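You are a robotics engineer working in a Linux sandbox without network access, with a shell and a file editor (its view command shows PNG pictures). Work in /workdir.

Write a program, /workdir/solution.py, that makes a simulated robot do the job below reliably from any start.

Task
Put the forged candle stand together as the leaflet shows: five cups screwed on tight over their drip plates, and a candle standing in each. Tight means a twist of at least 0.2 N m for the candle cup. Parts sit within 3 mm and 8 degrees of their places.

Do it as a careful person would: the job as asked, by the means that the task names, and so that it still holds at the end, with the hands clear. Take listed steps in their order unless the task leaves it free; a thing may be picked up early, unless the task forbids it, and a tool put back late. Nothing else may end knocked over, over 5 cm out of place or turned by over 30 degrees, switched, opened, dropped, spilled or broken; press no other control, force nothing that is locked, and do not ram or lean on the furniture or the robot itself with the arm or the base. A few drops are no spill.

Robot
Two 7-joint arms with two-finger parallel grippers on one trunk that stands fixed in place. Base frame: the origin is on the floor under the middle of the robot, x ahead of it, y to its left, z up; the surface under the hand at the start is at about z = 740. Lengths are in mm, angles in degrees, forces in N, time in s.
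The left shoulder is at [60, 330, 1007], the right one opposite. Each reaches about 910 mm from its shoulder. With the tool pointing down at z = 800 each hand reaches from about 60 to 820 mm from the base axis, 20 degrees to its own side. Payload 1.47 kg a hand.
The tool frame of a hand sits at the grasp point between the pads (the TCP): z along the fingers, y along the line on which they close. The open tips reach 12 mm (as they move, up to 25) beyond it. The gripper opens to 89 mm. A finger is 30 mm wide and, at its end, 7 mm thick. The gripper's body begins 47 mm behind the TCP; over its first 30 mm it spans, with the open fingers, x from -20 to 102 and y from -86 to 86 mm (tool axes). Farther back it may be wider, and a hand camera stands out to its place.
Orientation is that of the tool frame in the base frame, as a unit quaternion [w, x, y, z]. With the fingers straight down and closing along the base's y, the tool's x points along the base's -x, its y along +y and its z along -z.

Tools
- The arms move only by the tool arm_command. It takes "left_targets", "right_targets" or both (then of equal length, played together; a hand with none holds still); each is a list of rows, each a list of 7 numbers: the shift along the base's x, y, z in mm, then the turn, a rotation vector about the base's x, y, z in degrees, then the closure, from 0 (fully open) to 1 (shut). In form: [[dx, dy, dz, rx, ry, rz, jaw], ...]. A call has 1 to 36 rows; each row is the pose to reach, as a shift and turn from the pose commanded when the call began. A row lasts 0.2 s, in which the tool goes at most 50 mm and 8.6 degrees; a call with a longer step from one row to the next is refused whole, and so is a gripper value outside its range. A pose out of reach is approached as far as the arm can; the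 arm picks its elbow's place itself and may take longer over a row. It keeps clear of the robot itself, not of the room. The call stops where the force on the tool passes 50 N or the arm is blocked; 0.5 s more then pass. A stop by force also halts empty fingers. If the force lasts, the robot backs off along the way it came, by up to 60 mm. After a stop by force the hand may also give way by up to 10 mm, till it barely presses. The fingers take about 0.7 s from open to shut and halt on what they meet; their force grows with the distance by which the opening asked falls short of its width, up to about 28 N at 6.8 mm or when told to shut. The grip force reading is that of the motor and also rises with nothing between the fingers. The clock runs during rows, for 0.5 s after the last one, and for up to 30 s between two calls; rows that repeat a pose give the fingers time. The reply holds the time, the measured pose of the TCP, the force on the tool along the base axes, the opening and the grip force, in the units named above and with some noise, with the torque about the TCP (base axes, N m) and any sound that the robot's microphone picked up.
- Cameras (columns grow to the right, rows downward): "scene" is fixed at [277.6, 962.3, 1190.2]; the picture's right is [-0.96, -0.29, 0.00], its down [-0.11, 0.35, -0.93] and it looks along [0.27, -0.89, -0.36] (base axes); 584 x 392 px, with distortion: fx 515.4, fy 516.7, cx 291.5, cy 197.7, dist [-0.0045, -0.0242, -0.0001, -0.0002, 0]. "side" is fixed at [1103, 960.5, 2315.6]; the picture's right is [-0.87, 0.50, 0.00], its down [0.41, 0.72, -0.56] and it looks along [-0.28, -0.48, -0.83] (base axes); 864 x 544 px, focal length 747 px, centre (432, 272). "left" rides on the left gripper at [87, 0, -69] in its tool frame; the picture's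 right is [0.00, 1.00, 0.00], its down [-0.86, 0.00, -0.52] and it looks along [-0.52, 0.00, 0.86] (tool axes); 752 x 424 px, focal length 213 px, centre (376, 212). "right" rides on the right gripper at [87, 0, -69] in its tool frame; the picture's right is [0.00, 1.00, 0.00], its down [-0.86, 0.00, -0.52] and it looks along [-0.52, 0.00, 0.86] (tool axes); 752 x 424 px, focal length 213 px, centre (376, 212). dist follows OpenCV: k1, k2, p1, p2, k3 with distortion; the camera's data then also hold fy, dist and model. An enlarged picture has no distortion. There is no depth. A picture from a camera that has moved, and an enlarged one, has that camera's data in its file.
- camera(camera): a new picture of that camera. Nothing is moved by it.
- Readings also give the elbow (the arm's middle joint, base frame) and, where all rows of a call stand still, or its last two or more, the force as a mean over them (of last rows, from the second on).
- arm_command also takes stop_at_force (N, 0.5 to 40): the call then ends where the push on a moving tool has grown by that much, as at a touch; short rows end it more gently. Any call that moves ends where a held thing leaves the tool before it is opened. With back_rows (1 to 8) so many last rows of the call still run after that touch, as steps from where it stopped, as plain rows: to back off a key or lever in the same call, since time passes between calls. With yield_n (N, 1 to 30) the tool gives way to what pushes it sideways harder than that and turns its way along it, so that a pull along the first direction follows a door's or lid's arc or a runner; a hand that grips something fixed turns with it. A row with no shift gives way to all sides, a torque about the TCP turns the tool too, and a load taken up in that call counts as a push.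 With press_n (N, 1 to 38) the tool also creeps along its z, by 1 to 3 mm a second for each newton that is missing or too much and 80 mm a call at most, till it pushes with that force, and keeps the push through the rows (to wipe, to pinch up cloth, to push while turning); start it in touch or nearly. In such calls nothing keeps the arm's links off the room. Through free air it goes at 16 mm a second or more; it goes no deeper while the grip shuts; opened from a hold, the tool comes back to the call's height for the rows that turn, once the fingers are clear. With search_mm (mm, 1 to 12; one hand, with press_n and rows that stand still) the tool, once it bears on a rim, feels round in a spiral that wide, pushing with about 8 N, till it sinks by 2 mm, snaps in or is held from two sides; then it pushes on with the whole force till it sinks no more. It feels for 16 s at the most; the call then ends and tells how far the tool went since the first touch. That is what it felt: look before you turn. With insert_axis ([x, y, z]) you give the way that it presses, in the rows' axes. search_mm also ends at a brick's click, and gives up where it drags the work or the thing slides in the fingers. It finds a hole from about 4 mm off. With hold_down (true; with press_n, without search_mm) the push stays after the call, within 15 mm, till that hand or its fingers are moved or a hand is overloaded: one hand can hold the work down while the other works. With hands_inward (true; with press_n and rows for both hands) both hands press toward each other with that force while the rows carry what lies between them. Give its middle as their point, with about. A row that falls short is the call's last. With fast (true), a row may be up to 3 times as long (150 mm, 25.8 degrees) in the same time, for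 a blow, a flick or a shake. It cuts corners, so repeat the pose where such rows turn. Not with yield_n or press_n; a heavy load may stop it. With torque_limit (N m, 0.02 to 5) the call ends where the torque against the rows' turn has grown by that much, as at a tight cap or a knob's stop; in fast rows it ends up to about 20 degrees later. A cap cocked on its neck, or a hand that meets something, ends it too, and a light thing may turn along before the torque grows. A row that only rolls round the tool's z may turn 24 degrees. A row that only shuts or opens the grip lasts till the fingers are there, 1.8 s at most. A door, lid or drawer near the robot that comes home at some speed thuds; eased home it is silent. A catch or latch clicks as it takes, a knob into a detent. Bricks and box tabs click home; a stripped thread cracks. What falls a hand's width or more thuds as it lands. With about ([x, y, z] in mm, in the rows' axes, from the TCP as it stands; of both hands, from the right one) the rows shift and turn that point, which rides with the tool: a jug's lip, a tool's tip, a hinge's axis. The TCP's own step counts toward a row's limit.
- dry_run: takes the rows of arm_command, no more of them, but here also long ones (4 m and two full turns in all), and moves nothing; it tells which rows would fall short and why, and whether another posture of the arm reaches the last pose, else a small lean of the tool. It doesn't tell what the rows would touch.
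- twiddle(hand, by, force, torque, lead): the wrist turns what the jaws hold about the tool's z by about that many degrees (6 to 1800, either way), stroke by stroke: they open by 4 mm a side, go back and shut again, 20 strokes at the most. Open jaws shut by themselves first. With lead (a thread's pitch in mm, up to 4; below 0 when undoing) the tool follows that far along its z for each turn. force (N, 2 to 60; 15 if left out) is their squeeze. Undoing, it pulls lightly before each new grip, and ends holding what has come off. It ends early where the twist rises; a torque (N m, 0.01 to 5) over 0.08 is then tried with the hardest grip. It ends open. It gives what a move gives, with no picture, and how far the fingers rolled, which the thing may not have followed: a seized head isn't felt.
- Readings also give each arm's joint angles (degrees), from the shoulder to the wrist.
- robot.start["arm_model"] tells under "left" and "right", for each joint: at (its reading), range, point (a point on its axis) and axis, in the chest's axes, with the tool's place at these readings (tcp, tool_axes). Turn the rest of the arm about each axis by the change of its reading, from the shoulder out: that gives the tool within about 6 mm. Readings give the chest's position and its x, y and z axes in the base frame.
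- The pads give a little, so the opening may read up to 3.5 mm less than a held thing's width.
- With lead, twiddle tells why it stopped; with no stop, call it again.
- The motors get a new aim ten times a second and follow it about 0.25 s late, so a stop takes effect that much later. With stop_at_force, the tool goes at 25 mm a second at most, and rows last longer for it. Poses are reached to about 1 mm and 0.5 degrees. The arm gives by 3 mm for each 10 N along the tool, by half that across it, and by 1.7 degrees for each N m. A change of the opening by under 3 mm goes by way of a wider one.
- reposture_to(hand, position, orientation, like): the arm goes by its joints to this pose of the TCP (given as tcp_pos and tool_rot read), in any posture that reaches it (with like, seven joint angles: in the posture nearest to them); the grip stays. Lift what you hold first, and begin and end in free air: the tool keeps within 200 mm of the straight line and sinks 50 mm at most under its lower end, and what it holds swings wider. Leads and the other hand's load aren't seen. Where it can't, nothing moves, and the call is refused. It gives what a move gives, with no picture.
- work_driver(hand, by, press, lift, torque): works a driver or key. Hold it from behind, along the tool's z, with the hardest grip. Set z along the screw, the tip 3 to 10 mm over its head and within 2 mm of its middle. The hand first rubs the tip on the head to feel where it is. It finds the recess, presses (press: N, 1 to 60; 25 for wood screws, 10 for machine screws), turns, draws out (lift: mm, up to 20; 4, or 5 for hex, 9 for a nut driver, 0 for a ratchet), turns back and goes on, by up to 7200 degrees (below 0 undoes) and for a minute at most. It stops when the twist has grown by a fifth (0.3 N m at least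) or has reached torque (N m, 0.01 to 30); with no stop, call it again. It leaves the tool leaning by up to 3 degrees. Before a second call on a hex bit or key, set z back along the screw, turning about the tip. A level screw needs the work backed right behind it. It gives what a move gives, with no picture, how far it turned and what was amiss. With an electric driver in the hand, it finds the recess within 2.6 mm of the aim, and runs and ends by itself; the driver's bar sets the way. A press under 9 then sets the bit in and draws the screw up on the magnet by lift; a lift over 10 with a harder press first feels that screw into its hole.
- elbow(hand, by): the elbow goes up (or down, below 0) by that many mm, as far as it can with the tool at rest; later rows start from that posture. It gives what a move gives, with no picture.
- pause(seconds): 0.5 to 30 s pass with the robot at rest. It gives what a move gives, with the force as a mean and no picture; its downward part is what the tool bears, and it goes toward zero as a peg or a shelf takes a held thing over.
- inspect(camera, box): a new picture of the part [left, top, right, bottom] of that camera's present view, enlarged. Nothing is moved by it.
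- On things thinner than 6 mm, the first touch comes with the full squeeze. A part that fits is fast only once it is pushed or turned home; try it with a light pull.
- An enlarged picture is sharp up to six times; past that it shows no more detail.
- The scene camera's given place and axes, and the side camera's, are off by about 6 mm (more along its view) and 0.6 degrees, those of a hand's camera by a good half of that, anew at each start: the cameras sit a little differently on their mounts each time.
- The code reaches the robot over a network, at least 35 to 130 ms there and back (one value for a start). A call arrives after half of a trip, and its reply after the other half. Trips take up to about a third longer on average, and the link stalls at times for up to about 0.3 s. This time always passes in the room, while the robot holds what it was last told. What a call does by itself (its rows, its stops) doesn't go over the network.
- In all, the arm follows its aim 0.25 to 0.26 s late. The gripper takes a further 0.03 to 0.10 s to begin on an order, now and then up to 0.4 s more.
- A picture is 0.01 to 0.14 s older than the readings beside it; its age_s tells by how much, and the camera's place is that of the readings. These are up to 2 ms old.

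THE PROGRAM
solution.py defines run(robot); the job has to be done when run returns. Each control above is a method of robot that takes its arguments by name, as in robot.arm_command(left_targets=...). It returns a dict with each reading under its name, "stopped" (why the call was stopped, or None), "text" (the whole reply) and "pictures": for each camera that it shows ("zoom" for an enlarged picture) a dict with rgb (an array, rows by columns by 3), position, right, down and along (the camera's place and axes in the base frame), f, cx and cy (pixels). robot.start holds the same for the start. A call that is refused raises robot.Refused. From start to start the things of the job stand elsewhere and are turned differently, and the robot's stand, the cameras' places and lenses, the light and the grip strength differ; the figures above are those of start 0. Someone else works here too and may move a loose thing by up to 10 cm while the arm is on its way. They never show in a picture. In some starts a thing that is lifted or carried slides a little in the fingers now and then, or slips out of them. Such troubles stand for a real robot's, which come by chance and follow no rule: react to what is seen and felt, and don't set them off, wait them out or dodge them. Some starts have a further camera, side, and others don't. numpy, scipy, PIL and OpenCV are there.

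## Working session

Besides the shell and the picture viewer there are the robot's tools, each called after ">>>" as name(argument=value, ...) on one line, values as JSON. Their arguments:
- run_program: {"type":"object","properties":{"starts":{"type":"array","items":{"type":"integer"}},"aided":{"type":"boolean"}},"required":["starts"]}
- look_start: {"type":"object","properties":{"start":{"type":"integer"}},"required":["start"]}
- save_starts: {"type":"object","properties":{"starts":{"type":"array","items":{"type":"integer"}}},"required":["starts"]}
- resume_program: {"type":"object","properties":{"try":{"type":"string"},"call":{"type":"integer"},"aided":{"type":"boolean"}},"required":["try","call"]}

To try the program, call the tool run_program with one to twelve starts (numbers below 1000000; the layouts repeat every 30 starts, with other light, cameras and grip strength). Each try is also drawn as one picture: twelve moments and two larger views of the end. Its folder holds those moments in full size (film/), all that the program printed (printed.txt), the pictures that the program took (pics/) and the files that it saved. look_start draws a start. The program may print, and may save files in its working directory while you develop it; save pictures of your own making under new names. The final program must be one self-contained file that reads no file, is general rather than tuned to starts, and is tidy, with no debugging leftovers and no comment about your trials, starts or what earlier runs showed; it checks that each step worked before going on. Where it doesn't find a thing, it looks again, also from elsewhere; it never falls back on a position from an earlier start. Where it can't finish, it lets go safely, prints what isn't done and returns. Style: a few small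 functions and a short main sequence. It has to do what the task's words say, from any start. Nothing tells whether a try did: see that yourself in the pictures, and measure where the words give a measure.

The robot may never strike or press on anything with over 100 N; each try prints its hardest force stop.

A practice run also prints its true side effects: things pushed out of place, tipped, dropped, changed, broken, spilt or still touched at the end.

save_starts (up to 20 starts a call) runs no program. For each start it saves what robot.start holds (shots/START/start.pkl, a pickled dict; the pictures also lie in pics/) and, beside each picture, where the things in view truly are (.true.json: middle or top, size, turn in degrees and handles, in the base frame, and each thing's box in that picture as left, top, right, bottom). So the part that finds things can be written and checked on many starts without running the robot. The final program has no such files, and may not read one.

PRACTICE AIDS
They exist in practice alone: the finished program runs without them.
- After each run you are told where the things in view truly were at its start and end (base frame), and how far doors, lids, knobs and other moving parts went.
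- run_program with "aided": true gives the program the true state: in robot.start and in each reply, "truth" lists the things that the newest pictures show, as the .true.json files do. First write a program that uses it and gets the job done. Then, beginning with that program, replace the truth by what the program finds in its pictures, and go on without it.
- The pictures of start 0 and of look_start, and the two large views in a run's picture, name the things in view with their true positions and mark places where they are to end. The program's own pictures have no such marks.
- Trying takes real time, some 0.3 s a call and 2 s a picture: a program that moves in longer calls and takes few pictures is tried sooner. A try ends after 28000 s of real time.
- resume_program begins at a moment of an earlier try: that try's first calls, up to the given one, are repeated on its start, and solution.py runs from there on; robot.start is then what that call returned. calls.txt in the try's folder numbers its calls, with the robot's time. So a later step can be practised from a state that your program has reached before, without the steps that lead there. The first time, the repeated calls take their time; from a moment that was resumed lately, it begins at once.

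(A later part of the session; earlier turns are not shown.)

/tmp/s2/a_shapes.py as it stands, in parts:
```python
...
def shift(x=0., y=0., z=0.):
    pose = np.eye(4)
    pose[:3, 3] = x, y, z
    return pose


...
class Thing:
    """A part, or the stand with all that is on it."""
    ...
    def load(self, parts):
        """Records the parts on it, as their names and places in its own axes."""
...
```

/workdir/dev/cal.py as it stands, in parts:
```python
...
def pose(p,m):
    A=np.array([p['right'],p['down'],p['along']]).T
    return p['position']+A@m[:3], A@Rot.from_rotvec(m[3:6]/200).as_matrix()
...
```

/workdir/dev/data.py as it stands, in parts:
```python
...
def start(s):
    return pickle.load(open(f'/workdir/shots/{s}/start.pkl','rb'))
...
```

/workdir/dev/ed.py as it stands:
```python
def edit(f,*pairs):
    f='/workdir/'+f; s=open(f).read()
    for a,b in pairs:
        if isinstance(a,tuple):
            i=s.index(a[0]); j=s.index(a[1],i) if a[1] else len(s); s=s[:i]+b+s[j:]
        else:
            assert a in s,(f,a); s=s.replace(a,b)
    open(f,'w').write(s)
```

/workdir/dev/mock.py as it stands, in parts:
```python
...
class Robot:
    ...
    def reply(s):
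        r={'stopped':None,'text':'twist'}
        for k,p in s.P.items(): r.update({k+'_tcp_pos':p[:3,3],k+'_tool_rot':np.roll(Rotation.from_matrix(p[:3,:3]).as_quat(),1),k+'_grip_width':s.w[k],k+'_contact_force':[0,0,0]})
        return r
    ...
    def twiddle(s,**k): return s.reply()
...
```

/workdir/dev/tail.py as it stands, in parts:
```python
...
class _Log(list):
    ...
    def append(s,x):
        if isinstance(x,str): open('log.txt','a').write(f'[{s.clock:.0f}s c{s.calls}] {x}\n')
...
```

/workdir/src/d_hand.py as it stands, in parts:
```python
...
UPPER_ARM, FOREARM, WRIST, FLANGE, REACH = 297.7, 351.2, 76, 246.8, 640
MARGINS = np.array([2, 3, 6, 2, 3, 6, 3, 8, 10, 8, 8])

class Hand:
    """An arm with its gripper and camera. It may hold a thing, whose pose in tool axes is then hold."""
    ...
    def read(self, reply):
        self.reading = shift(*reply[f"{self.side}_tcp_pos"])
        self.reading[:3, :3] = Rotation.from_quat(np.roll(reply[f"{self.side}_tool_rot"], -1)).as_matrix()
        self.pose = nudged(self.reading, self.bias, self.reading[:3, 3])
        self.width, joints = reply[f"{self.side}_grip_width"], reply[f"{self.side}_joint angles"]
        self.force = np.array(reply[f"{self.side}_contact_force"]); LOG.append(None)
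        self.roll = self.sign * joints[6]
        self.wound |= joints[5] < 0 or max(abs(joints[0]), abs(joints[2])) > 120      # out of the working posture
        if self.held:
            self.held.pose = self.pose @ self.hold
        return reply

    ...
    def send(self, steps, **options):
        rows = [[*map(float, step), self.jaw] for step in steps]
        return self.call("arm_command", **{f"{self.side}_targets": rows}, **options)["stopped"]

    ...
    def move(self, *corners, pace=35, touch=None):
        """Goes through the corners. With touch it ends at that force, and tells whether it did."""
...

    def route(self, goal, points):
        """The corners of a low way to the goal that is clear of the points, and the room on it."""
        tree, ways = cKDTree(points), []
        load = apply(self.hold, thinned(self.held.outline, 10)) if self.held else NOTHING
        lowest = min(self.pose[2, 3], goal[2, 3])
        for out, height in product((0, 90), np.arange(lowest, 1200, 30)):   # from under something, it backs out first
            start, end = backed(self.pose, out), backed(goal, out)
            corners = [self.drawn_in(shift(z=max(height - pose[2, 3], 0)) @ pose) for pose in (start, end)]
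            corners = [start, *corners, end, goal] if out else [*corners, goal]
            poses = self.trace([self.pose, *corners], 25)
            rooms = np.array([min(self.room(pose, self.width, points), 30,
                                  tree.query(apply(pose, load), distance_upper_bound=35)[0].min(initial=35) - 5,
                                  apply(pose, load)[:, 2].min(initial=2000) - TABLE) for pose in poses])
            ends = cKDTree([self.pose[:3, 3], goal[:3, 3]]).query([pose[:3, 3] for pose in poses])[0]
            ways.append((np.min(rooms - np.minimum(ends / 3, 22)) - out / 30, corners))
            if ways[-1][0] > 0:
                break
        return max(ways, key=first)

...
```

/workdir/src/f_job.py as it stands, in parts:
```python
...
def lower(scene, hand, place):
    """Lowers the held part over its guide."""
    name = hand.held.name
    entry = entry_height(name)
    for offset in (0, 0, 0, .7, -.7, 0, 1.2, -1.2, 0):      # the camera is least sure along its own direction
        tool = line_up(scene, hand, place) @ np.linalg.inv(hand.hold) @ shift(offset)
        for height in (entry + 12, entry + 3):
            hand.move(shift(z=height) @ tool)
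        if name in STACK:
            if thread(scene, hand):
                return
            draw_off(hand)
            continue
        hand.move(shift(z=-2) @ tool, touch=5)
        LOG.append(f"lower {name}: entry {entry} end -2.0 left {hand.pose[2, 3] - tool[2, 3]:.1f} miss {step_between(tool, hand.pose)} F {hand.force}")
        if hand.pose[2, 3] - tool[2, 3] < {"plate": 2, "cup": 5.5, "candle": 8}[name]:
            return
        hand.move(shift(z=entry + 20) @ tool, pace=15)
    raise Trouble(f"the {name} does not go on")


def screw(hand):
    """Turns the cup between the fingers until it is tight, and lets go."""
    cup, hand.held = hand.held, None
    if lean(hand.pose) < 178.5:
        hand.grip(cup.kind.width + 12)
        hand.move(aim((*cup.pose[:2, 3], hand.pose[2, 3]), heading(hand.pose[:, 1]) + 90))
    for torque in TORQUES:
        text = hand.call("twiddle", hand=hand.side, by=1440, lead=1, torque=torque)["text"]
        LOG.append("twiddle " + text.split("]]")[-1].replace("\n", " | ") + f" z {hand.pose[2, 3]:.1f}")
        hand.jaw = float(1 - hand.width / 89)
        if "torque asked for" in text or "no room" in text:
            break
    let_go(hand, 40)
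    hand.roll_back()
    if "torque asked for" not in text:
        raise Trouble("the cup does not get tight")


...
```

View /tmp/m.png

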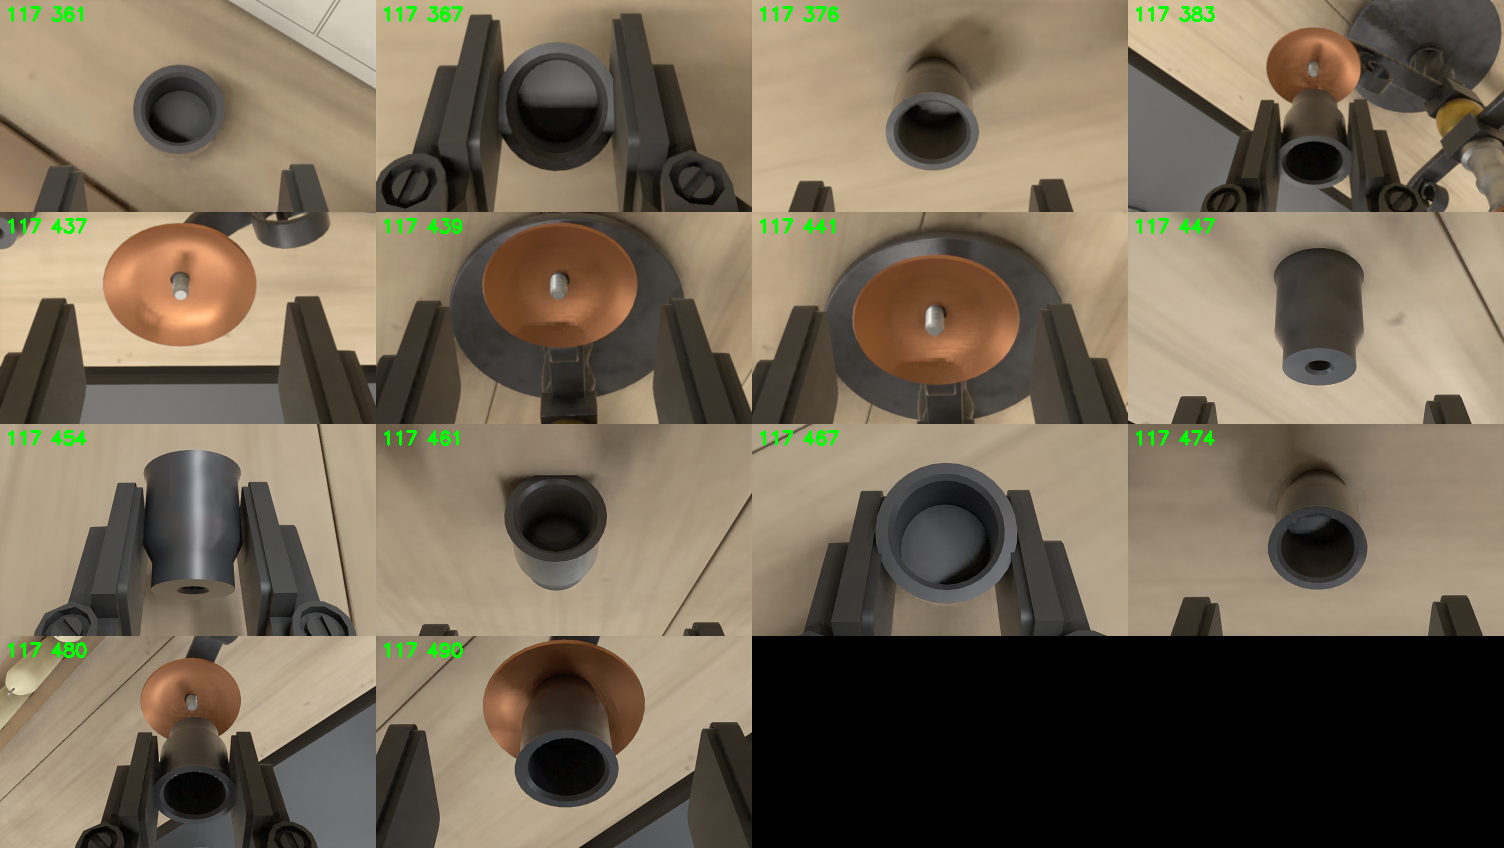

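```bash
cd /workdir; grep -h "lower cup" runs/04[0-9]*/log.txt | sed 's/.*left \([-0-9.]*\) .*/\1/' | python3 -c "
import sys,numpy as np
v=np.array([float(x) for x in sys.stdin]); print(len(v),np.histogram(v,np.arange(-2,11,.5)))"
python3 - <<'E'
for s in (117,118):
    L=[l.split() for l in open(f'/workdir/runs/053_start{s}/calls.txt')]
    print([round(float(L[i-1][1])-float(L[i-2][1]),1) for i,l in enumerate(L) if l[3]=='twiddle' and L[i-1][3]!='twiddle'])
E
cat > solution.py <<'E'
import numpy as np, cv2
def run(robot):
    s=robot.start; print(s['text'])
    side=min(('left','right'),key=lambda k:s[k+'_tcp_pos'][2])
    def shot(n):
        p=robot.inspect(camera=side,box=[266,190,486,314])['pictures']['zoom']; cv2.imwrite(f'x{n}.png',p['rgb'][...,::-1])
    shot(0)
    for i,by in enumerate((1440,)):
        r=robot.twiddle(hand=side,by=by,lead=1,torque=.4)
        print(' | '.join(l for l in r['text'].split('\n') if not l.startswith(('chest','left' if side=='right' else 'right')))); shot(i+1)
E
```

```text
217 (array([  0,   0,   0,   0,   0,   0,   0,   0,   8,  54, 105,  27,   1,
         0,   0,   0,   3,  11,   4,   1,   3,   0,   0,   0,   0]), array([-2. , -1.5, -1. , -0.5,  0. ,  0.5,  1. ,  1.5,  2. ,  2.5,  3. ,
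        3.5,  4. ,  4.5,  5. ,  5.5,  6. ,  6.5,  7. ,  7.5,  8. ,  8.5,
        9. ,  9.5, 10. , 10.5]))
[1.4, 1.3, 1.4, 1.4, 1.2, 1.5]
[1.4, 1.4, 1.4, 1.4, 1.3]
```

>>> resume_program(try="053_start117", call=386)

```text
start 117: the program ran to its end; ended at 1060 s after 3 calls; force stops 0; side effects: none; picture: runs/054_start117/film.png
truly, at the start (base frame, mm): candle stand foot middle [708.0, 38.0, 840.0], turned -74.0 degrees; twisted sleeve middle [569.0, 86.0, 771.0], turned 173.0 degrees; long scrolled arm middle [770.0, 357.0, 768.0], turned -86.0 degrees; brass collar middle [858.0, 190.0, 753.0], turned -56.0 degrees; short scrolled arm middle [585.0, 278.0, 765.0], turned -119.0 degrees; bright spindle middle [635.0, 501.0, 763.0], turned -75.0 degrees; drip plate middle [675.0, -144.0, 760.0], turned -95.0 degrees; candle middle [433.0, 325.0, 791.0], turned -89.0 degrees; drip plate middle [668.0, -234.0, 760.0], turned -95.0 degrees; candle middle [434.0, 269.0, 791.0], turned -89.0 degrees; drip plate middle [660.0, -324.0, 760.0], turned -95.0 degrees; candle middle [434.0, 213.0, 791.0], turned -89.0 degrees; drip plate middle [751.0, -196.0, 760.0], turned -95.0 degrees; candle middle [435.0, 157.0, 791.0], turned -89.0 degrees; drip plate middle [744.0, -285.0, 760.0], turned -95.0 degrees; candle middle [435.0, 101.0, 791.0], turned -89.0 degrees
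truly, at the end (base frame, mm): candle stand foot middle [398.0, -59.0, 840.0], turned -73.0 degrees; twisted sleeve middle [398.0, -59.0, 795.0], turned 166.0 degrees; long scrolled arm middle [398.0, -59.0, 854.0], turned -73.0 degrees; brass collar middle [397.0, -59.0, 855.0], turned -86.0 degrees; short scrolled arm middle [398.0, -59.0, 893.0], turned -164.0 degrees; bright spindle middle [398.0, -59.0, 907.0], turned -134.0 degrees; drip plate middle [398.0, -59.0, 934.0], turned -79.0 degrees; candle middle [433.0, 325.0, 791.0], turned -89.0 degrees; drip plate middle [482.0, -34.0, 912.0], turned -78.0 degrees; candle middle [434.0, 269.0, 791.0], turned -89.0 degrees; drip plate middle [314.0, -84.0, 912.0], turned -43.0 degrees; candle middle [434.0, 213.0, 791.0], turned -89.0 degrees; drip plate middle [434.0, -178.0, 876.0], turned -154.0 degrees; candle middle [435.0, 157.0, 791.0], turned -89.0 degrees; drip plate middle [362.0, 61.0, 876.0], turned -64.0 degrees; candle middle [435.0, 101.0, 791.0], turned -89.0 degrees
clock: 1040.4
left_tcp_pos: [300.0, 580.2, 1060.2]
left_tool_rot: [-0.001, 0.907, 0.42, 0.002]
left_contact_force: [-0.8, 0.7, -0.3]
left_wrist_torque: [-0.02, -0.01, -0.01]
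left_grip_width: 40.0
left_finger_force: 0.1
left_joint angles: [-45.1, -26.0, -0.9, 126.6, -0.4, 79.2, 3.9]
left_elbow: [3.6, 270.0, 1293.0]
right_tcp_pos: [363.5, 62.3, 915.7]
right_tool_rot: [0.003, 0.92, 0.392, -0.003]
right_contact_force: [-1.3, 1.2, -8.5]
right_wrist_torque: [0.04, 0.05, -0.03]
right_grip_width: 29.3
right_finger_force: 28.1
right_joint angles: [6.0, 12.3, 49.0, 115.4, -11.2, 57.4, 14.4]
right_elbow: [152.5, -284.0, 1286.2]
right joints allow a turn about the tool's z of: [160.0, -220.0]
chest position: [0.0, 0.0, 1007.0]
chest axes: [[1.0, 0.0, 0.0], [0.0, 1.0, 0.0], [0.0, 0.0, 1.0]]
stopped in row 1 (right hand): the force on the tool changed by as much as was asked; the commanded pose now lies on the row's line, as far along as the tool got
clock: 1060.2 | right_tcp_pos: [363.3, 63.4, 918.5] | right_tool_rot: [0.002, 0.732, 0.681, -0.004] | right_contact_force: [-0.2, -0.1, 0.4] | right_mean force: [-0.04, 0.04, -0.03] | right_wrist_torque: [0.02, 0.02, 0.01] | right_grip_width: 0.0 | right_finger_force: 20.1 | right_joint angles: [7.6, 11.9, 47.4, 114.9, -10.5, 57.9, -25.8] | right_elbow: [150.0, -278.8, 1286.7] | heard: thud | fingers rolled: 140.0 | strokes: 2 | stopped: the grip shut on nothing
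```

```bash
cd /workdir; cp solution.py dev/exp117.py; cp dev/keep/final_c.py solution.py; ls -d runs/054*; ls runs/054*
```

```text
runs/054_start117
calls.txt
film
film.png
pics
printed.txt
solution.py
x0.png
x1.png
```

View /workdir/runs/054_start117/x0.png

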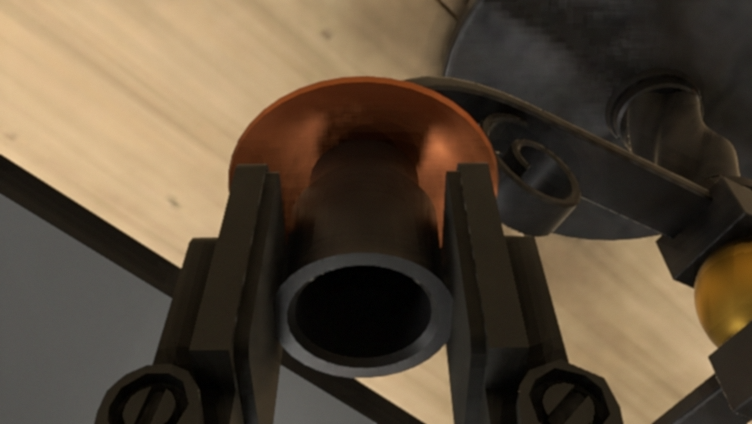

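```bash
cd /workdir; python3 - <<'E'
import re,glob,numpy as np
np.set_printoptions(suppress=True,precision=1,linewidth=200)
R=[]
for f in glob.glob('runs/04[0-9]*/log.txt')+glob.glob('runs/039*/log.txt'):
    try: M={int(m[0]):m for m in re.findall(r' c(\d+)\] \w+ n=\d+ .*?-> \[(.*?)\] w=(\S+) F=\[(.*?)\]',open(f.replace('log.txt','moves.txt')).read())}
    except FileNotFoundError: continue
    for c,left in re.findall(r' c(\d+)\] lower cup: .*left (\S+)',open(f).read()):
        m=M.get(int(c))
        if m: z=float(m[1].split(',')[2]); R.append((float(left),z,float(m[3].split(',')[2]),z-min((872,908,930),key=lambda s:abs(z-42-s))))
R=np.array(R)
for name,sel in (('in',R[:,0]<5),('on tip',R[:,0]>=5)):
    r=R[sel]; print(name,len(r))
    for k,v in (('left',r[:,0]),('Fz',r[:,2]),('z over seat',r[:,3]),('tool over seat',r[:,3]-r[:,0])): print('  ',k,np.percentile(v,[0,1,5,50,95,99,100]))
print('117: z over seat',915.7-872)
E
```

```text
in 240
   left [2.1 2.3 2.6 3.1 3.6 3.9 4.2]
   Fz [-2.1 -1.7 -0.8  0.3  1.2  1.7  2. ]
   z over seat [39.2 40.7 41.5 42.9 45.4 46.1 47.4]
   tool over seat [36.3 37.6 38.3 39.8 42.4 43.  44.4]
on tip 22
   left [6.1 6.1 6.1 6.8 8.1 8.3 8.4]
   Fz [-1.3 -1.3 -1.1 -0.3  0.8  1.1  1.2]
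   z over seat [45.1 45.2 45.4 46.7 48.1 50.7 51.4]
   tool over seat [37.3 37.6 38.9 39.8 41.  42.8 43.3]
117: z over seat 43.700000000000045
```

```bash
cd /workdir; python3 - <<'E'
import sys; sys.path.insert(0,'dev')
from ed import edit
edit('src/d_hand.py',
('''        self.force = np.array(reply[f"{self.side}_contact_force"]); LOG.append(None)
''','''        self.force = np.array(reply[f"{self.side}_contact_force"])
'''),
('''MARGINS = np.array(''','''GIVE = .3                                   # mm for each N along the tool
MARGINS = np.array('''),
('''    def route(self, goal, points):''','''    def relax(self):
        """Goes up or down until the hand neither presses nor pulls."""
        for _ in range(2):
            if abs(self.force[2]) > 3:
                self.send([(0, 0, GIVE * self.force[2], 0, 0, 0)])

    def route(self, goal, points):'''))
edit('src/f_job.py',
('''        hand.move(shift(z=-2) @ tool, touch=5)
''','''        hand.move(shift(z=-2) @ tool, touch=5)
        hand.relax()                        # a pull would draw a cup off the start of its thread
'''),
('''        if "torque asked for" in text or "no room" in text:''','''        if any(end in text for end in ("torque asked for", "no room", "shut on nothing")):'''))
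E
sh dev/final.sh; cat >> solution.py <<'E'

def run(robot):
    import pickle
    robot.start=dict(robot.start,pictures=pickle.load(open('/workdir/shots/0/start.pkl','rb'))['pictures'])
    h=Hand(robot,'right'); h.jaw=1.; h.held=Thing('cup',h.pose); h.hold=np.eye(4)
    print(h.pose[:3,3],h.force); h.relax(); print(h.pose[:3,3],h.force)
    c=h.call
    def call(t,**k):
        r=c(t,**k)
        if t=='twiddle': print(h.pose[:3,3],r['text'].split(']]')[-1].replace('\n',' | '))
        return r
    h.call=call; screw(h); print('screwed')
E
```

```text
(no output)
```

>>> resume_program(try="053_start117", call=386)

```text
start 117: the program ran to its end; ended at 1132 s after 7 calls; force stops 0; side effects: none; picture: runs/055_start117/film.png
truly, at the start (base frame, mm): candle stand foot middle [708.0, 38.0, 840.0], turned -74.0 degrees; twisted sleeve middle [569.0, 86.0, 771.0], turned 173.0 degrees; long scrolled arm middle [770.0, 357.0, 768.0], turned -86.0 degrees; brass collar middle [858.0, 190.0, 753.0], turned -56.0 degrees; short scrolled arm middle [585.0, 278.0, 765.0], turned -119.0 degrees; bright spindle middle [635.0, 501.0, 763.0], turned -75.0 degrees; drip plate middle [675.0, -144.0, 760.0], turned -95.0 degrees; candle middle [433.0, 325.0, 791.0], turned -89.0 degrees; drip plate middle [668.0, -234.0, 760.0], turned -95.0 degrees; candle middle [434.0, 269.0, 791.0], turned -89.0 degrees; drip plate middle [660.0, -324.0, 760.0], turned -95.0 degrees; candle middle [434.0, 213.0, 791.0], turned -89.0 degrees; drip plate middle [751.0, -196.0, 760.0], turned -95.0 degrees; candle middle [435.0, 157.0, 791.0], turned -89.0 degrees; drip plate middle [744.0, -285.0, 760.0], turned -95.0 degrees; candle middle [435.0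, 101.0, 791.0], turned -89.0 degrees
truly, at the end (base frame, mm): candle stand foot middle [398.0, -59.0, 840.0], turned -73.0 degrees; twisted sleeve middle [398.0, -59.0, 795.0], turned 166.0 degrees; long scrolled arm middle [398.0, -59.0, 854.0], turned -73.0 degrees; brass collar middle [397.0, -59.0, 855.0], turned -86.0 degrees; short scrolled arm middle [398.0, -59.0, 893.0], turned -164.0 degrees; bright spindle middle [398.0, -59.0, 907.0], turned -134.0 degrees; drip plate middle [398.0, -59.0, 934.0], turned -79.0 degrees; candle middle [433.0, 325.0, 791.0], turned -89.0 degrees; drip plate middle [482.0, -35.0, 912.0], turned -78.0 degrees; candle middle [434.0, 269.0, 791.0], turned -89.0 degrees; drip plate middle [314.0, -83.0, 912.0], turned -43.0 degrees; candle middle [434.0, 213.0, 791.0], turned -89.0 degrees; drip plate middle [434.0, -178.0, 876.0], turned -154.0 degrees; candle middle [435.0, 157.0, 791.0], turned -89.0 degrees; drip plate middle [362.0, 61.0, 876.0], turned -64.0 degrees; candle middle [435.0, 101.0, 791.0], turned -89.0 degrees
[363.5  62.3 915.7] [-1.3  1.2 -8.5]
[364.3  63.4 919.8] [-0.7 -0.8  2. ]
[362.4  61.6 912.6]  | fingers rolled: 1040.0 | strokes: 7
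[362.9  60.8 912.9]  | fingers rolled: 103.0 | strokes: 3 | stopped: the twist at the wrist rose to the torque asked for
screwed
```

```bash
cd /workdir; cp dev/keep/final_c.py solution.py; python3 - <<'E'
import re,glob,numpy as np
for n in ('plate','candle'):
    F=[float(m.split()[-1]) for f in glob.glob('runs/04[0-9]*/log.txt') for m in re.findall(r'lower '+n+r': .* F \[(.*?)\]',open(f).read())]
    print(n,len(F),np.percentile(F,[0,1,50,99,100]))
E
```

```text
plate 212 [-2.1   -0.589  1.6    4.3    4.8  ]
candle 197 [-2.3   -0.72   0.6    3.604  4.3  ]
```

```bash
cd /workdir; python3 - <<'E'
import sys; sys.path.insert(0,'dev')
from ed import edit
edit('src/f_job.py',
('''        hand.relax()                        # a pull would draw a cup off the start of its thread
''','''        if name == "cup":                   # it goes on so little that the arm's give would mislead
            hand.relax()
'''))
E
sh dev/final.sh; awk 'length>120' solution.py; grep -n "LOG\|_tb\|\.score\|open(\|pickle" solution.py; diff solution.py dev/keep/final_c.py; cp solution.py dev/keep/final_d.py
```

```text
552d551
< GIVE = .3                                   # mm for each N along the tool
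574d572
<         self.force = np.array(reply[f"{self.side}_contact_force"])
711,716d708
<     def relax(self):
<         """Goes up or down until the hand neither presses nor pulls."""
<         for _ in range(2):
<             if abs(self.force[2]) > 3:
<                 self.send([(0, 0, GIVE * self.force[2], 0, 0, 0)])
< 
1477,1478d1468
<         if name == "cup":                   # it goes on so little that the arm's give would mislead
<             hand.relax()
1494c1484
<         if any(end in text for end in ("torque asked for", "no room", "shut on nothing")):
---
>         if "torque asked for" in text or "no room" in text:
```

>>> run_program(starts=[125,126,127,128,129,147,173,130])

```text
start 125: the program ran to its end; ended at 1222 s after 483 calls; force stops 0; side effects: none; picture: runs/056_start125/film.png
truly, at the start (base frame, mm): candle stand foot middle [676.0, 1.0, 840.0], turned 144.0 degrees; twisted sleeve middle [503.0, -44.0, 771.0], turned -177.0 degrees; long scrolled arm middle [866.0, 119.0, 768.0], turned 97.0 degrees; brass collar middle [459.0, 340.0, 753.0], turned -77.0 degrees; short scrolled arm middle [676.0, 259.0, 765.0], turned 58.0 degrees; bright spindle middle [687.0, 403.0, 763.0], turned -71.0 degrees; drip plate middle [690.0, -188.0, 760.0], turned -82.0 degrees; candle middle [525.0, 432.0, 791.0], turned -90.0 degrees; drip plate middle [703.0, -277.0, 760.0], turned -82.0 degrees; candle middle [525.0, 376.0, 791.0], turned -90.0 degrees; drip plate middle [715.0, -366.0, 760.0], turned -82.0 degrees; candle middle [525.0, 320.0, 791.0], turned -90.0 degrees; drip plate middle [775.0, -221.0, 760.0], turned -82.0 degrees; candle middle [525.0, 264.0, 791.0], turned -90.0 degrees; drip plate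 middle [788.0, -310.0, 760.0], turned -82.0 degrees; candle middle [525.0, 208.0, 791.0], turned -90.0 degrees
truly, at the end (base frame, mm): candle stand foot middle [423.0, -78.0, 840.0], turned 144.0 degrees; twisted sleeve middle [423.0, -79.0, 795.0], turned -177.0 degrees; long scrolled arm middle [423.0, -78.0, 854.0], turned 144.0 degrees; brass collar middle [423.0, -79.0, 855.0], turned -137.0 degrees; short scrolled arm middle [423.0, -78.0, 893.0], turned -126.0 degrees; bright spindle middle [423.0, -78.0, 907.0], turned -123.0 degrees; drip plate middle [423.0, -78.0, 934.0], turned -52.0 degrees; candle middle [424.0, -78.0, 990.0], turned -156.0 degrees; drip plate middle [475.0, -7.0, 912.0], turned -51.0 degrees; candle middle [475.0, -8.0, 968.0], turned -171.0 degrees; drip plate middle [371.0, -148.0, 912.0], turned -67.0 degrees; candle middle [371.0, -150.0, 968.0], turned -97.0 degrees; drip plate middle [523.0, -153.0, 876.0], turned -88.0 degrees; candle middle [523.0, -152.0, 932.0], turned -82.0 degrees; drip plate middle [322.0, -5.0, 876.0], turned -7.0 degrees; candle middle [323.0, -4.0, 932.0], turned -97.0 degrees
The candle stand is together.

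start 126: the program ran to its end; ended at 1221 s after 458 calls; force stops 0; side effects: none; picture: runs/056_start126/film.png
truly, at the start (base frame, mm): candle stand foot middle [754.0, 64.0, 840.0], turned -180.0 degrees; twisted sleeve middle [768.0, 248.0, 771.0], turned -9.0 degrees; long scrolled arm middle [822.0, 335.0, 768.0], turned 180.0 degrees; brass collar middle [584.0, 85.0, 753.0], turned -42.0 degrees; short scrolled arm middle [647.0, 490.0, 765.0], turned 89.0 degrees; bright spindle middle [445.0, 348.0, 763.0], turned -76.0 degrees; drip plate middle [627.0, -71.0, 760.0], turned -86.0 degrees; candle middle [513.0, 444.0, 791.0], turned -85.0 degrees; drip plate middle [634.0, -161.0, 760.0], turned -86.0 degrees; candle middle [518.0, 388.0, 791.0], turned -85.0 degrees; drip plate middle [641.0, -251.0, 760.0], turned -86.0 degrees; candle middle [523.0, 332.0, 791.0], turned -85.0 degrees; drip plate middle [710.0, -110.0, 760.0], turned -86.0 degrees; candle middle [528.0, 276.0, 791.0], turned -85.0 degrees; drip plate middle [717.0, -200.0, 760.0], turned -86.0 degrees; candle middle [533.0, 220.0, 791.0], turned -85.0 degrees
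truly, at the end (base frame, mm): candle stand foot middle [418.0, 39.0, 840.0], turned 180.0 degrees; twisted sleeve middle [418.0, 38.0, 795.0], turned -52.0 degrees; long scrolled arm middle [418.0, 38.0, 854.0], turned 180.0 degrees; brass collar middle [419.0, 39.0, 855.0], turned -47.0 degrees; short scrolled arm middle [418.0, 39.0, 893.0], turned -90.0 degrees; bright spindle middle [418.0, 38.0, 907.0], turned -135.0 degrees; drip plate middle [418.0, 39.0, 934.0], turned -100.0 degrees; candle middle [418.0, 38.0, 990.0], turned -145.0 degrees; drip plate middle [417.0, 126.0, 912.0], turned -39.0 degrees; candle middle [418.0, 126.0, 968.0], turned -70.0 degrees; drip plate middle [294.0, 39.0, 876.0], turned -55.0 degrees; candle middle [419.0, -50.0, 968.0], turned -85.0 degrees; drip plate middle [419.0, -50.0, 912.0], turned -55.0 degrees; candle middle [543.0, 38.0, 932.0], turned -70.0 degrees; drip plate middle [542.0, 38.0, 876.0], turned -69.0 degrees; candle middle [293.0, 39.0, 932.0], turned -87.0 degrees
The candle stand is together.

start 127: the program ran to its end; ended at 1157 s after 447 calls; force stops 0; side effects: none; picture: runs/056_start127/film.png
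truly, at the start (base frame, mm): candle stand foot middle [586.0, 27.0, 840.0], turned 167.0 degrees; twisted sleeve middle [744.0, 49.0, 771.0], turned 78.0 degrees; long scrolled arm middle [826.0, 263.0, 768.0], turned 91.0 degrees; brass collar middle [610.0, 189.0, 753.0], turned -153.0 degrees; short scrolled arm middle [659.0, 374.0, 765.0], turned 119.0 degrees; bright spindle middle [593.0, 504.0, 763.0], turned 27.0 degrees; drip plate middle [548.0, -146.0, 760.0], turned -89.0 degrees; candle middle [396.0, 357.0, 791.0], turned -79.0 degrees; drip plate middle [550.0, -236.0, 760.0], turned -89.0 degrees; candle middle [407.0, 302.0, 791.0], turned -79.0 degrees; drip plate middle [552.0, -326.0, 760.0], turned -89.0 degrees; candle middle [418.0, 247.0, 791.0], turned -79.0 degrees; drip plate middle [629.0, -189.0, 760.0], turned -89.0 degrees; candle middle [429.0, 192.0, 791.0], turned -79.0 degrees; drip plate middle [631.0, -279.0, 760.0], turned -89.0 degrees; candle middle [440.0, 137.0, 791.0], turned -79.0 degrees
truly, at the end (base frame, mm): candle stand foot middle [425.0, -20.0, 840.0], turned 166.0 degrees; twisted sleeve middle [425.0, -19.0, 795.0], turned 42.0 degrees; long scrolled arm middle [425.0, -20.0, 854.0], turned 166.0 degrees; brass collar middle [425.0, -20.0, 855.0], turned 180.0 degrees; short scrolled arm middle [425.0, -20.0, 893.0], turned 76.0 degrees; bright spindle middle [425.0, -20.0, 907.0], turned -32.0 degrees; drip plate middle [425.0, -19.0, 934.0], turned -102.0 degrees; candle middle [425.0, -20.0, 990.0], turned -122.0 degrees; drip plate middle [403.0, -105.0, 912.0], turned -72.0 degrees; candle middle [446.0, 65.0, 968.0], turned -63.0 degrees; drip plate middle [304.0, 10.0, 876.0], turned -59.0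 degrees; candle middle [404.0, -105.0, 968.0], turned -108.0 degrees; drip plate middle [446.0, 65.0, 912.0], turned -57.0 degrees; candle middle [547.0, -49.0, 932.0], turned -108.0 degrees; drip plate middle [546.0, -50.0, 876.0], turned -59.0 degrees; candle middle [304.0, 10.0, 932.0], turned -93.0 degrees
The candle stand is together.

start 128: the program ran to its end; ended at 1642 s after 548 calls; force stops 0; side effects: none; picture: runs/056_start128/film.png
truly, at the start (base frame, mm): candle stand foot middle [704.0, -42.0, 840.0], turned 18.0 degrees; twisted sleeve middle [536.0, -39.0, 771.0], turned 177.0 degrees; long scrolled arm middle [698.0, 418.0, 768.0], turned -97.0 degrees; brass collar middle [512.0, 80.0, 753.0], turned 0.0 degrees; short scrolled arm middle [814.0, 180.0, 765.0], turned -76.0 degrees; bright spindle middle [647.0, 226.0, 763.0], turned -143.0 degrees; drip plate middle [654.0, -218.0, 760.0], turned -74.0 degrees; candle middle [441.0, 408.0, 791.0], turned -70.0 degrees; drip plate middle [679.0, -305.0, 760.0], turned -74.0 degrees; candle middle [460.0, 356.0, 791.0], turned -70.0 degrees; drip plate middle [705.0, -391.0, 760.0], turned -74.0 degrees; candle middle [479.0, 303.0, 791.0], turned -70.0 degrees; drip plate middle [743.0, -239.0, 760.0], turned -74.0 degrees; candle middle [498.0, 250.0, 791.0], turned -70.0 degrees; drip plate middle [769.0, -325.0, 760.0], turned -74.0 degrees; candle middle [517.0, 198.0, 791.0], turned -70.0 degrees
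truly, at the end (base frame, mm): candle stand foot middle [400.0, 38.0, 840.0], turned 18.0 degrees; twisted sleeve middle [400.0, 38.0, 795.0], turned -176.0 degrees; long scrolled arm middle [400.0, 39.0, 854.0], turned -162.0 degrees; brass collar middle [400.0, 39.0, 855.0], turned -12.0 degrees; short scrolled arm middle [400.0, 38.0, 893.0], turned -73.0 degrees; bright spindle middle [400.0, 39.0, 907.0], turned -178.0 degrees; drip plate middle [400.0, 39.0, 934.0], turned -43.0 degrees; candle middle [401.0, 38.0, 990.0], turned -127.0 degrees; drip plate middle [425.0, -45.0, 912.0], turned -11.0 degrees; candle middle [375.0, 122.0, 968.0], turned -67.0 degrees; drip plate middle [282.0, 1.0, 876.0], turned -11.0 degrees; candle middle [426.0, -46.0, 968.0], turned -83.0 degrees; drip plate middle [375.0, 122.0, 912.0], turned -57.0 degrees; candle middle [519.0, 76.0, 932.0], turned -69.0 degrees; drip plate middle [518.0, 76.0, 876.0], turned -86.0 degrees; candle middle [280.0, 1.0, 932.0], turned -81.0 degrees
Trouble: the post is not where it was
The candle stand is together.

start 129: the program ran to its end; ended at 1290 s after 496 calls; force stops 0; side effects: none; picture: runs/056_start129/film.png
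truly, at the start (base frame, mm): candle stand foot middle [737.0, -33.0, 840.0], turned -91.0 degrees; twisted sleeve middle [703.0, 152.0, 771.0], turned -115.0 degrees; long scrolled arm middle [814.0, 260.0, 768.0], turned 115.0 degrees; brass collar middle [522.0, -73.0, 753.0], turned -134.0 degrees; short scrolled arm middle [563.0, 339.0, 765.0], turned -110.0 degrees; bright spindle middle [664.0, 331.0, 763.0], turned -179.0 degrees; drip plate middle [568.0, -208.0, 760.0], turned -79.0 degrees; candle middle [410.0, 329.0, 791.0], turned -81.0 degrees; drip plate middle [585.0, -296.0, 760.0], turned -79.0 degrees; candle middle [419.0, 273.0, 791.0], turned -81.0 degrees; drip plate middle [601.0, -384.0, 760.0], turned -79.0 degrees; candle middle [427.0, 218.0, 791.0], turned -81.0 degrees; drip plate middle [655.0, -237.0, 760.0], turned -79.0 degrees; candle middle [436.0, 163.0, 791.0], turned -81.0 degrees; drip plate middle [672.0, -325.0, 760.0], turned -79.0 degrees; candle middle [444.0, 107.0, 791.0], turned -81.0 degrees
truly, at the end (base frame, mm): candle stand foot middle [420.0, -22.0, 840.0], turned -150.0 degrees; twisted sleeve middle [421.0, -24.0, 795.0], turned -131.0 degrees; long scrolled arm middle [421.0, -22.0, 854.0], turned -151.0 degrees; brass collar middle [421.0, -22.0, 855.0], turned -124.0 degrees; short scrolled arm middle [420.0, -22.0, 893.0], turned 119.0 degrees; bright spindle middle [421.0, -22.0, 907.0], turned 135.0 degrees; drip plate middle [421.0, -22.0, 934.0], turned -45.0 degrees; candle middle [420.0, -23.0, 990.0], turned -125.0 degrees; drip plate middle [464.0, -98.0, 912.0], turned -5.0 degrees; candle middle [464.0, -99.0, 968.0], turned -109.0 degrees; drip plate middle [312.0, -84.0, 876.0],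 turned -20.0 degrees; candle middle [377.0, 55.0, 968.0], turned -96.0 degrees; drip plate middle [378.0, 54.0, 912.0], turned -15.0 degrees; candle middle [312.0, -84.0, 932.0], turned -96.0 degrees; drip plate middle [530.0, 39.0, 876.0], turned -35.0 degrees; candle middle [529.0, 39.0, 932.0], turned -155.0 degrees
The candle stand is together.

start 147: the program ran to its end; ended at 1235 s after 492 calls; force stops 0; side effects: none; picture: runs/056_start147/film.png
truly, at the start (base frame, mm): candle stand foot middle [708.0, 38.0, 840.0], turned -74.0 degrees; twisted sleeve middle [569.0, 86.0, 771.0], turned 173.0 degrees; long scrolled arm middle [770.0, 357.0, 768.0], turned -86.0 degrees; brass collar middle [858.0, 190.0, 753.0], turned -56.0 degrees; short scrolled arm middle [585.0, 278.0, 765.0], turned -119.0 degrees; bright spindle middle [635.0, 501.0, 763.0], turned -75.0 degrees; drip plate middle [675.0, -144.0, 760.0], turned -95.0 degrees; candle middle [433.0, 325.0, 791.0], turned -89.0 degrees; drip plate middle [668.0, -234.0, 760.0], turned -95.0 degrees; candle middle [434.0, 269.0, 791.0], turned -89.0 degrees; drip plate middle [660.0, -324.0, 760.0], turned -95.0 degrees; candle middle [434.0, 213.0, 791.0], turned -89.0 degrees; drip plate middle [751.0, -196.0, 760.0], turned -95.0 degrees; candle middle [435.0, 157.0, 791.0], turned -89.0 degrees; drip plate middle [744.0, -285.0, 760.0], turned -95.0 degrees; candle middle [435.0, 101.0, 791.0], turned -89.0 degrees
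truly, at the end (base frame, mm): candle stand foot middle [399.0, -61.0, 840.0], turned -74.0 degrees; twisted sleeve middle [400.0, -61.0, 795.0], turned -179.0 degrees; long scrolled arm middle [399.0, -61.0, 854.0], turned -74.0 degrees; brass collar middle [400.0, -61.0, 855.0], turned -89.0 degrees; short scrolled arm middle [399.0, -61.0, 893.0], turned -164.0 degrees; bright spindle middle [399.0, -61.0, 907.0], turned -135.0 degrees; drip plate middle [399.0, -61.0, 934.0], turned -64.0 degrees; candle middle [399.0, -61.0, 990.0], turned -134.0 degrees; drip plate middle [483.0, -37.0, 912.0], turned -78.0 degrees; candle middle [484.0, -37.0, 968.0], turned -118.0 degrees; drip plate middle [315.0, -84.0, 912.0], turned -43.0 degrees; candle middle [315.0, -85.0, 968.0], turned -104.0 degrees; drip plate middle [434.0, -181.0, 876.0], turned -65.0 degrees; candle middle [434.0, -181.0, 932.0], turned -119.0 degrees; drip plate middle [365.0, 58.0, 876.0], turned -74.0 degrees; candle middle [365.0, 59.0, 932.0], turned -74.0 degrees
The candle stand is together.

start 173: the program ran to its end; ended at 1131 s after 448 calls; force stops 0; side effects: none; picture: runs/056_start173/film.png
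truly, at the start (base frame, mm): candle stand foot middle [510.0, -155.0, 840.0], turned -12.0 degrees; twisted sleeve middle [759.0, 232.0, 771.0], turned 68.0 degrees; long scrolled arm middle [873.0, -12.0, 768.0], turned -154.0 degrees; brass collar middle [418.0, 349.0, 753.0], turned 135.0 degrees; short scrolled arm middle [687.0, 235.0, 765.0], turned 89.0 degrees; bright spindle middle [705.0, 7.0, 763.0], turned -116.0 degrees; drip plate middle [655.0, -283.0, 760.0], turned -81.0 degrees; candle middle [470.0, 261.0, 791.0], turned -117.0 degrees; drip plate middle [669.0, -372.0, 760.0], turned -81.0 degrees; candle middle [444.0, 211.0, 791.0], turned -117.0 degrees; drip plate middle [683.0, -461.0, 760.0], turned -81.0 degrees; candle middle [419.0, 162.0, 791.0], turned -117.0 degrees; drip plate middle [741.0, -315.0, 760.0], turned -81.0 degrees; candle middle [393.0, 112.0, 791.0], turned -117.0 degrees; drip plate middle [755.0, -404.0, 760.0], turned -81.0 degrees; candle middle [367.0, 62.0, 791.0], turned -117.0 degrees
truly, at the end (base frame, mm): candle stand foot middle [442.0, -48.0, 840.0], turned -11.0 degrees; twisted sleeve middle [441.0, -48.0, 795.0], turned 41.0 degrees; long scrolled arm middle [441.0, -49.0, 854.0], turned 169.0 degrees; brass collar middle [442.0, -47.0, 855.0], turned 94.0 degrees; short scrolled arm middle [442.0, -48.0, 893.0], turned 78.0 degrees; bright spindle middle [442.0, -48.0, 907.0], turned -131.0 degrees; drip plate middle [442.0, -48.0, 934.0], turned -57.0 degrees; candle middle [442.0, -48.0, 990.0], turned -144.0 degrees; drip plate middle [424.0, -134.0, 912.0], turned -57.0 degrees; candle middle [460.0, 38.0, 968.0], turned -128.0 degrees; drip plate middle [319.0, -25.0, 876.0], turned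 -32.0 degrees; candle middle [425.0, -134.0, 968.0], turned -143.0 degrees; drip plate middle [459.0, 38.0, 912.0], turned -86.0 degrees; candle middle [564.0, -73.0, 932.0], turned 157.0 degrees; drip plate middle [563.0, -73.0, 876.0], turned -102.0 degrees; candle middle [318.0, -25.0, 932.0], turned 111.0 degrees
The candle stand is together.

start 130: the program ran to its end; ended at 1225 s after 466 calls; force stops 0; side effects: none; picture: runs/056_start130/film.png
truly, at the start (base frame, mm): candle stand foot middle [440.0, 169.0, 840.0], turned 9.0 degrees; twisted sleeve middle [840.0, 432.0, 771.0], turned 34.0 degrees; long scrolled arm middle [773.0, 442.0, 768.0], turned -94.0 degrees; brass collar middle [670.0, 36.0, 753.0], turned 147.0 degrees; short scrolled arm middle [686.0, 407.0, 765.0], turned 77.0 degrees; bright spindle middle [587.0, 465.0, 763.0], turned -96.0 degrees; drip plate middle [661.0, -67.0, 760.0], turned -70.0 degrees; candle middle [526.0, 536.0, 791.0], turned -104.0 degrees; drip plate middle [692.0, -152.0, 760.0], turned -70.0 degrees; candle middle [513.0, 482.0, 791.0], turned -104.0 degrees; drip plate middle [723.0, -236.0, 760.0], turned -70.0 degrees; candle middle [500.0, 428.0, 791.0], turned -104.0 degrees; drip plate middle [751.0, -81.0, 760.0], turned -70.0 degrees; candle middle [486.0, 373.0, 791.0], turned -104.0 degrees; drip plate middle [783.0, -166.0, 760.0], turned -70.0 degrees; candle middle [473.0, 319.0, 791.0], turned -104.0 degrees
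truly, at the end (base frame, mm): candle stand foot middle [381.0, 85.0, 840.0], turned 9.0 degrees; twisted sleeve middle [380.0, 85.0, 795.0], turned -20.0 degrees; long scrolled arm middle [381.0, 85.0, 854.0], turned -171.0 degrees; brass collar middle [382.0, 85.0, 855.0], turned 146.0 degrees; short scrolled arm middle [381.0, 85.0, 893.0], turned -82.0 degrees; bright spindle middle [381.0, 85.0, 907.0], turned -149.0 degrees; drip plate middle [382.0, 85.0, 934.0], turned -46.0 degrees; candle middle [381.0, 86.0, 990.0], turned -171.0 degrees; drip plate middle [369.0, 172.0, 912.0], turned -23.0 degrees; candle middle [369.0, 172.0, 968.0], turned -155.0 degrees; drip plate middle [259.0, 65.0, 876.0], turned -37.0 degrees; candle middle [393.0, -1.0, 968.0], turned 174.0 degrees; drip plate middle [393.0, -2.0, 912.0], turned -37.0 degrees; candle middle [505.0, 105.0, 932.0], turned -155.0 degrees; drip plate middle [504.0, 104.0, 876.0], turned -95.0 degrees; candle middle [257.0, 66.0, 932.0], turned 174.0 degrees
The candle stand is together.
```

```bash
cd /workdir; cmp solution.py dev/keep/final_d.py && echo same; ls -d runs/05[6-9]*
```

```text
same
runs/056_start125
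runs/056_start126
runs/056_start127
runs/056_start128
runs/056_start129
runs/056_start130
runs/056_start147
runs/056_start173
```

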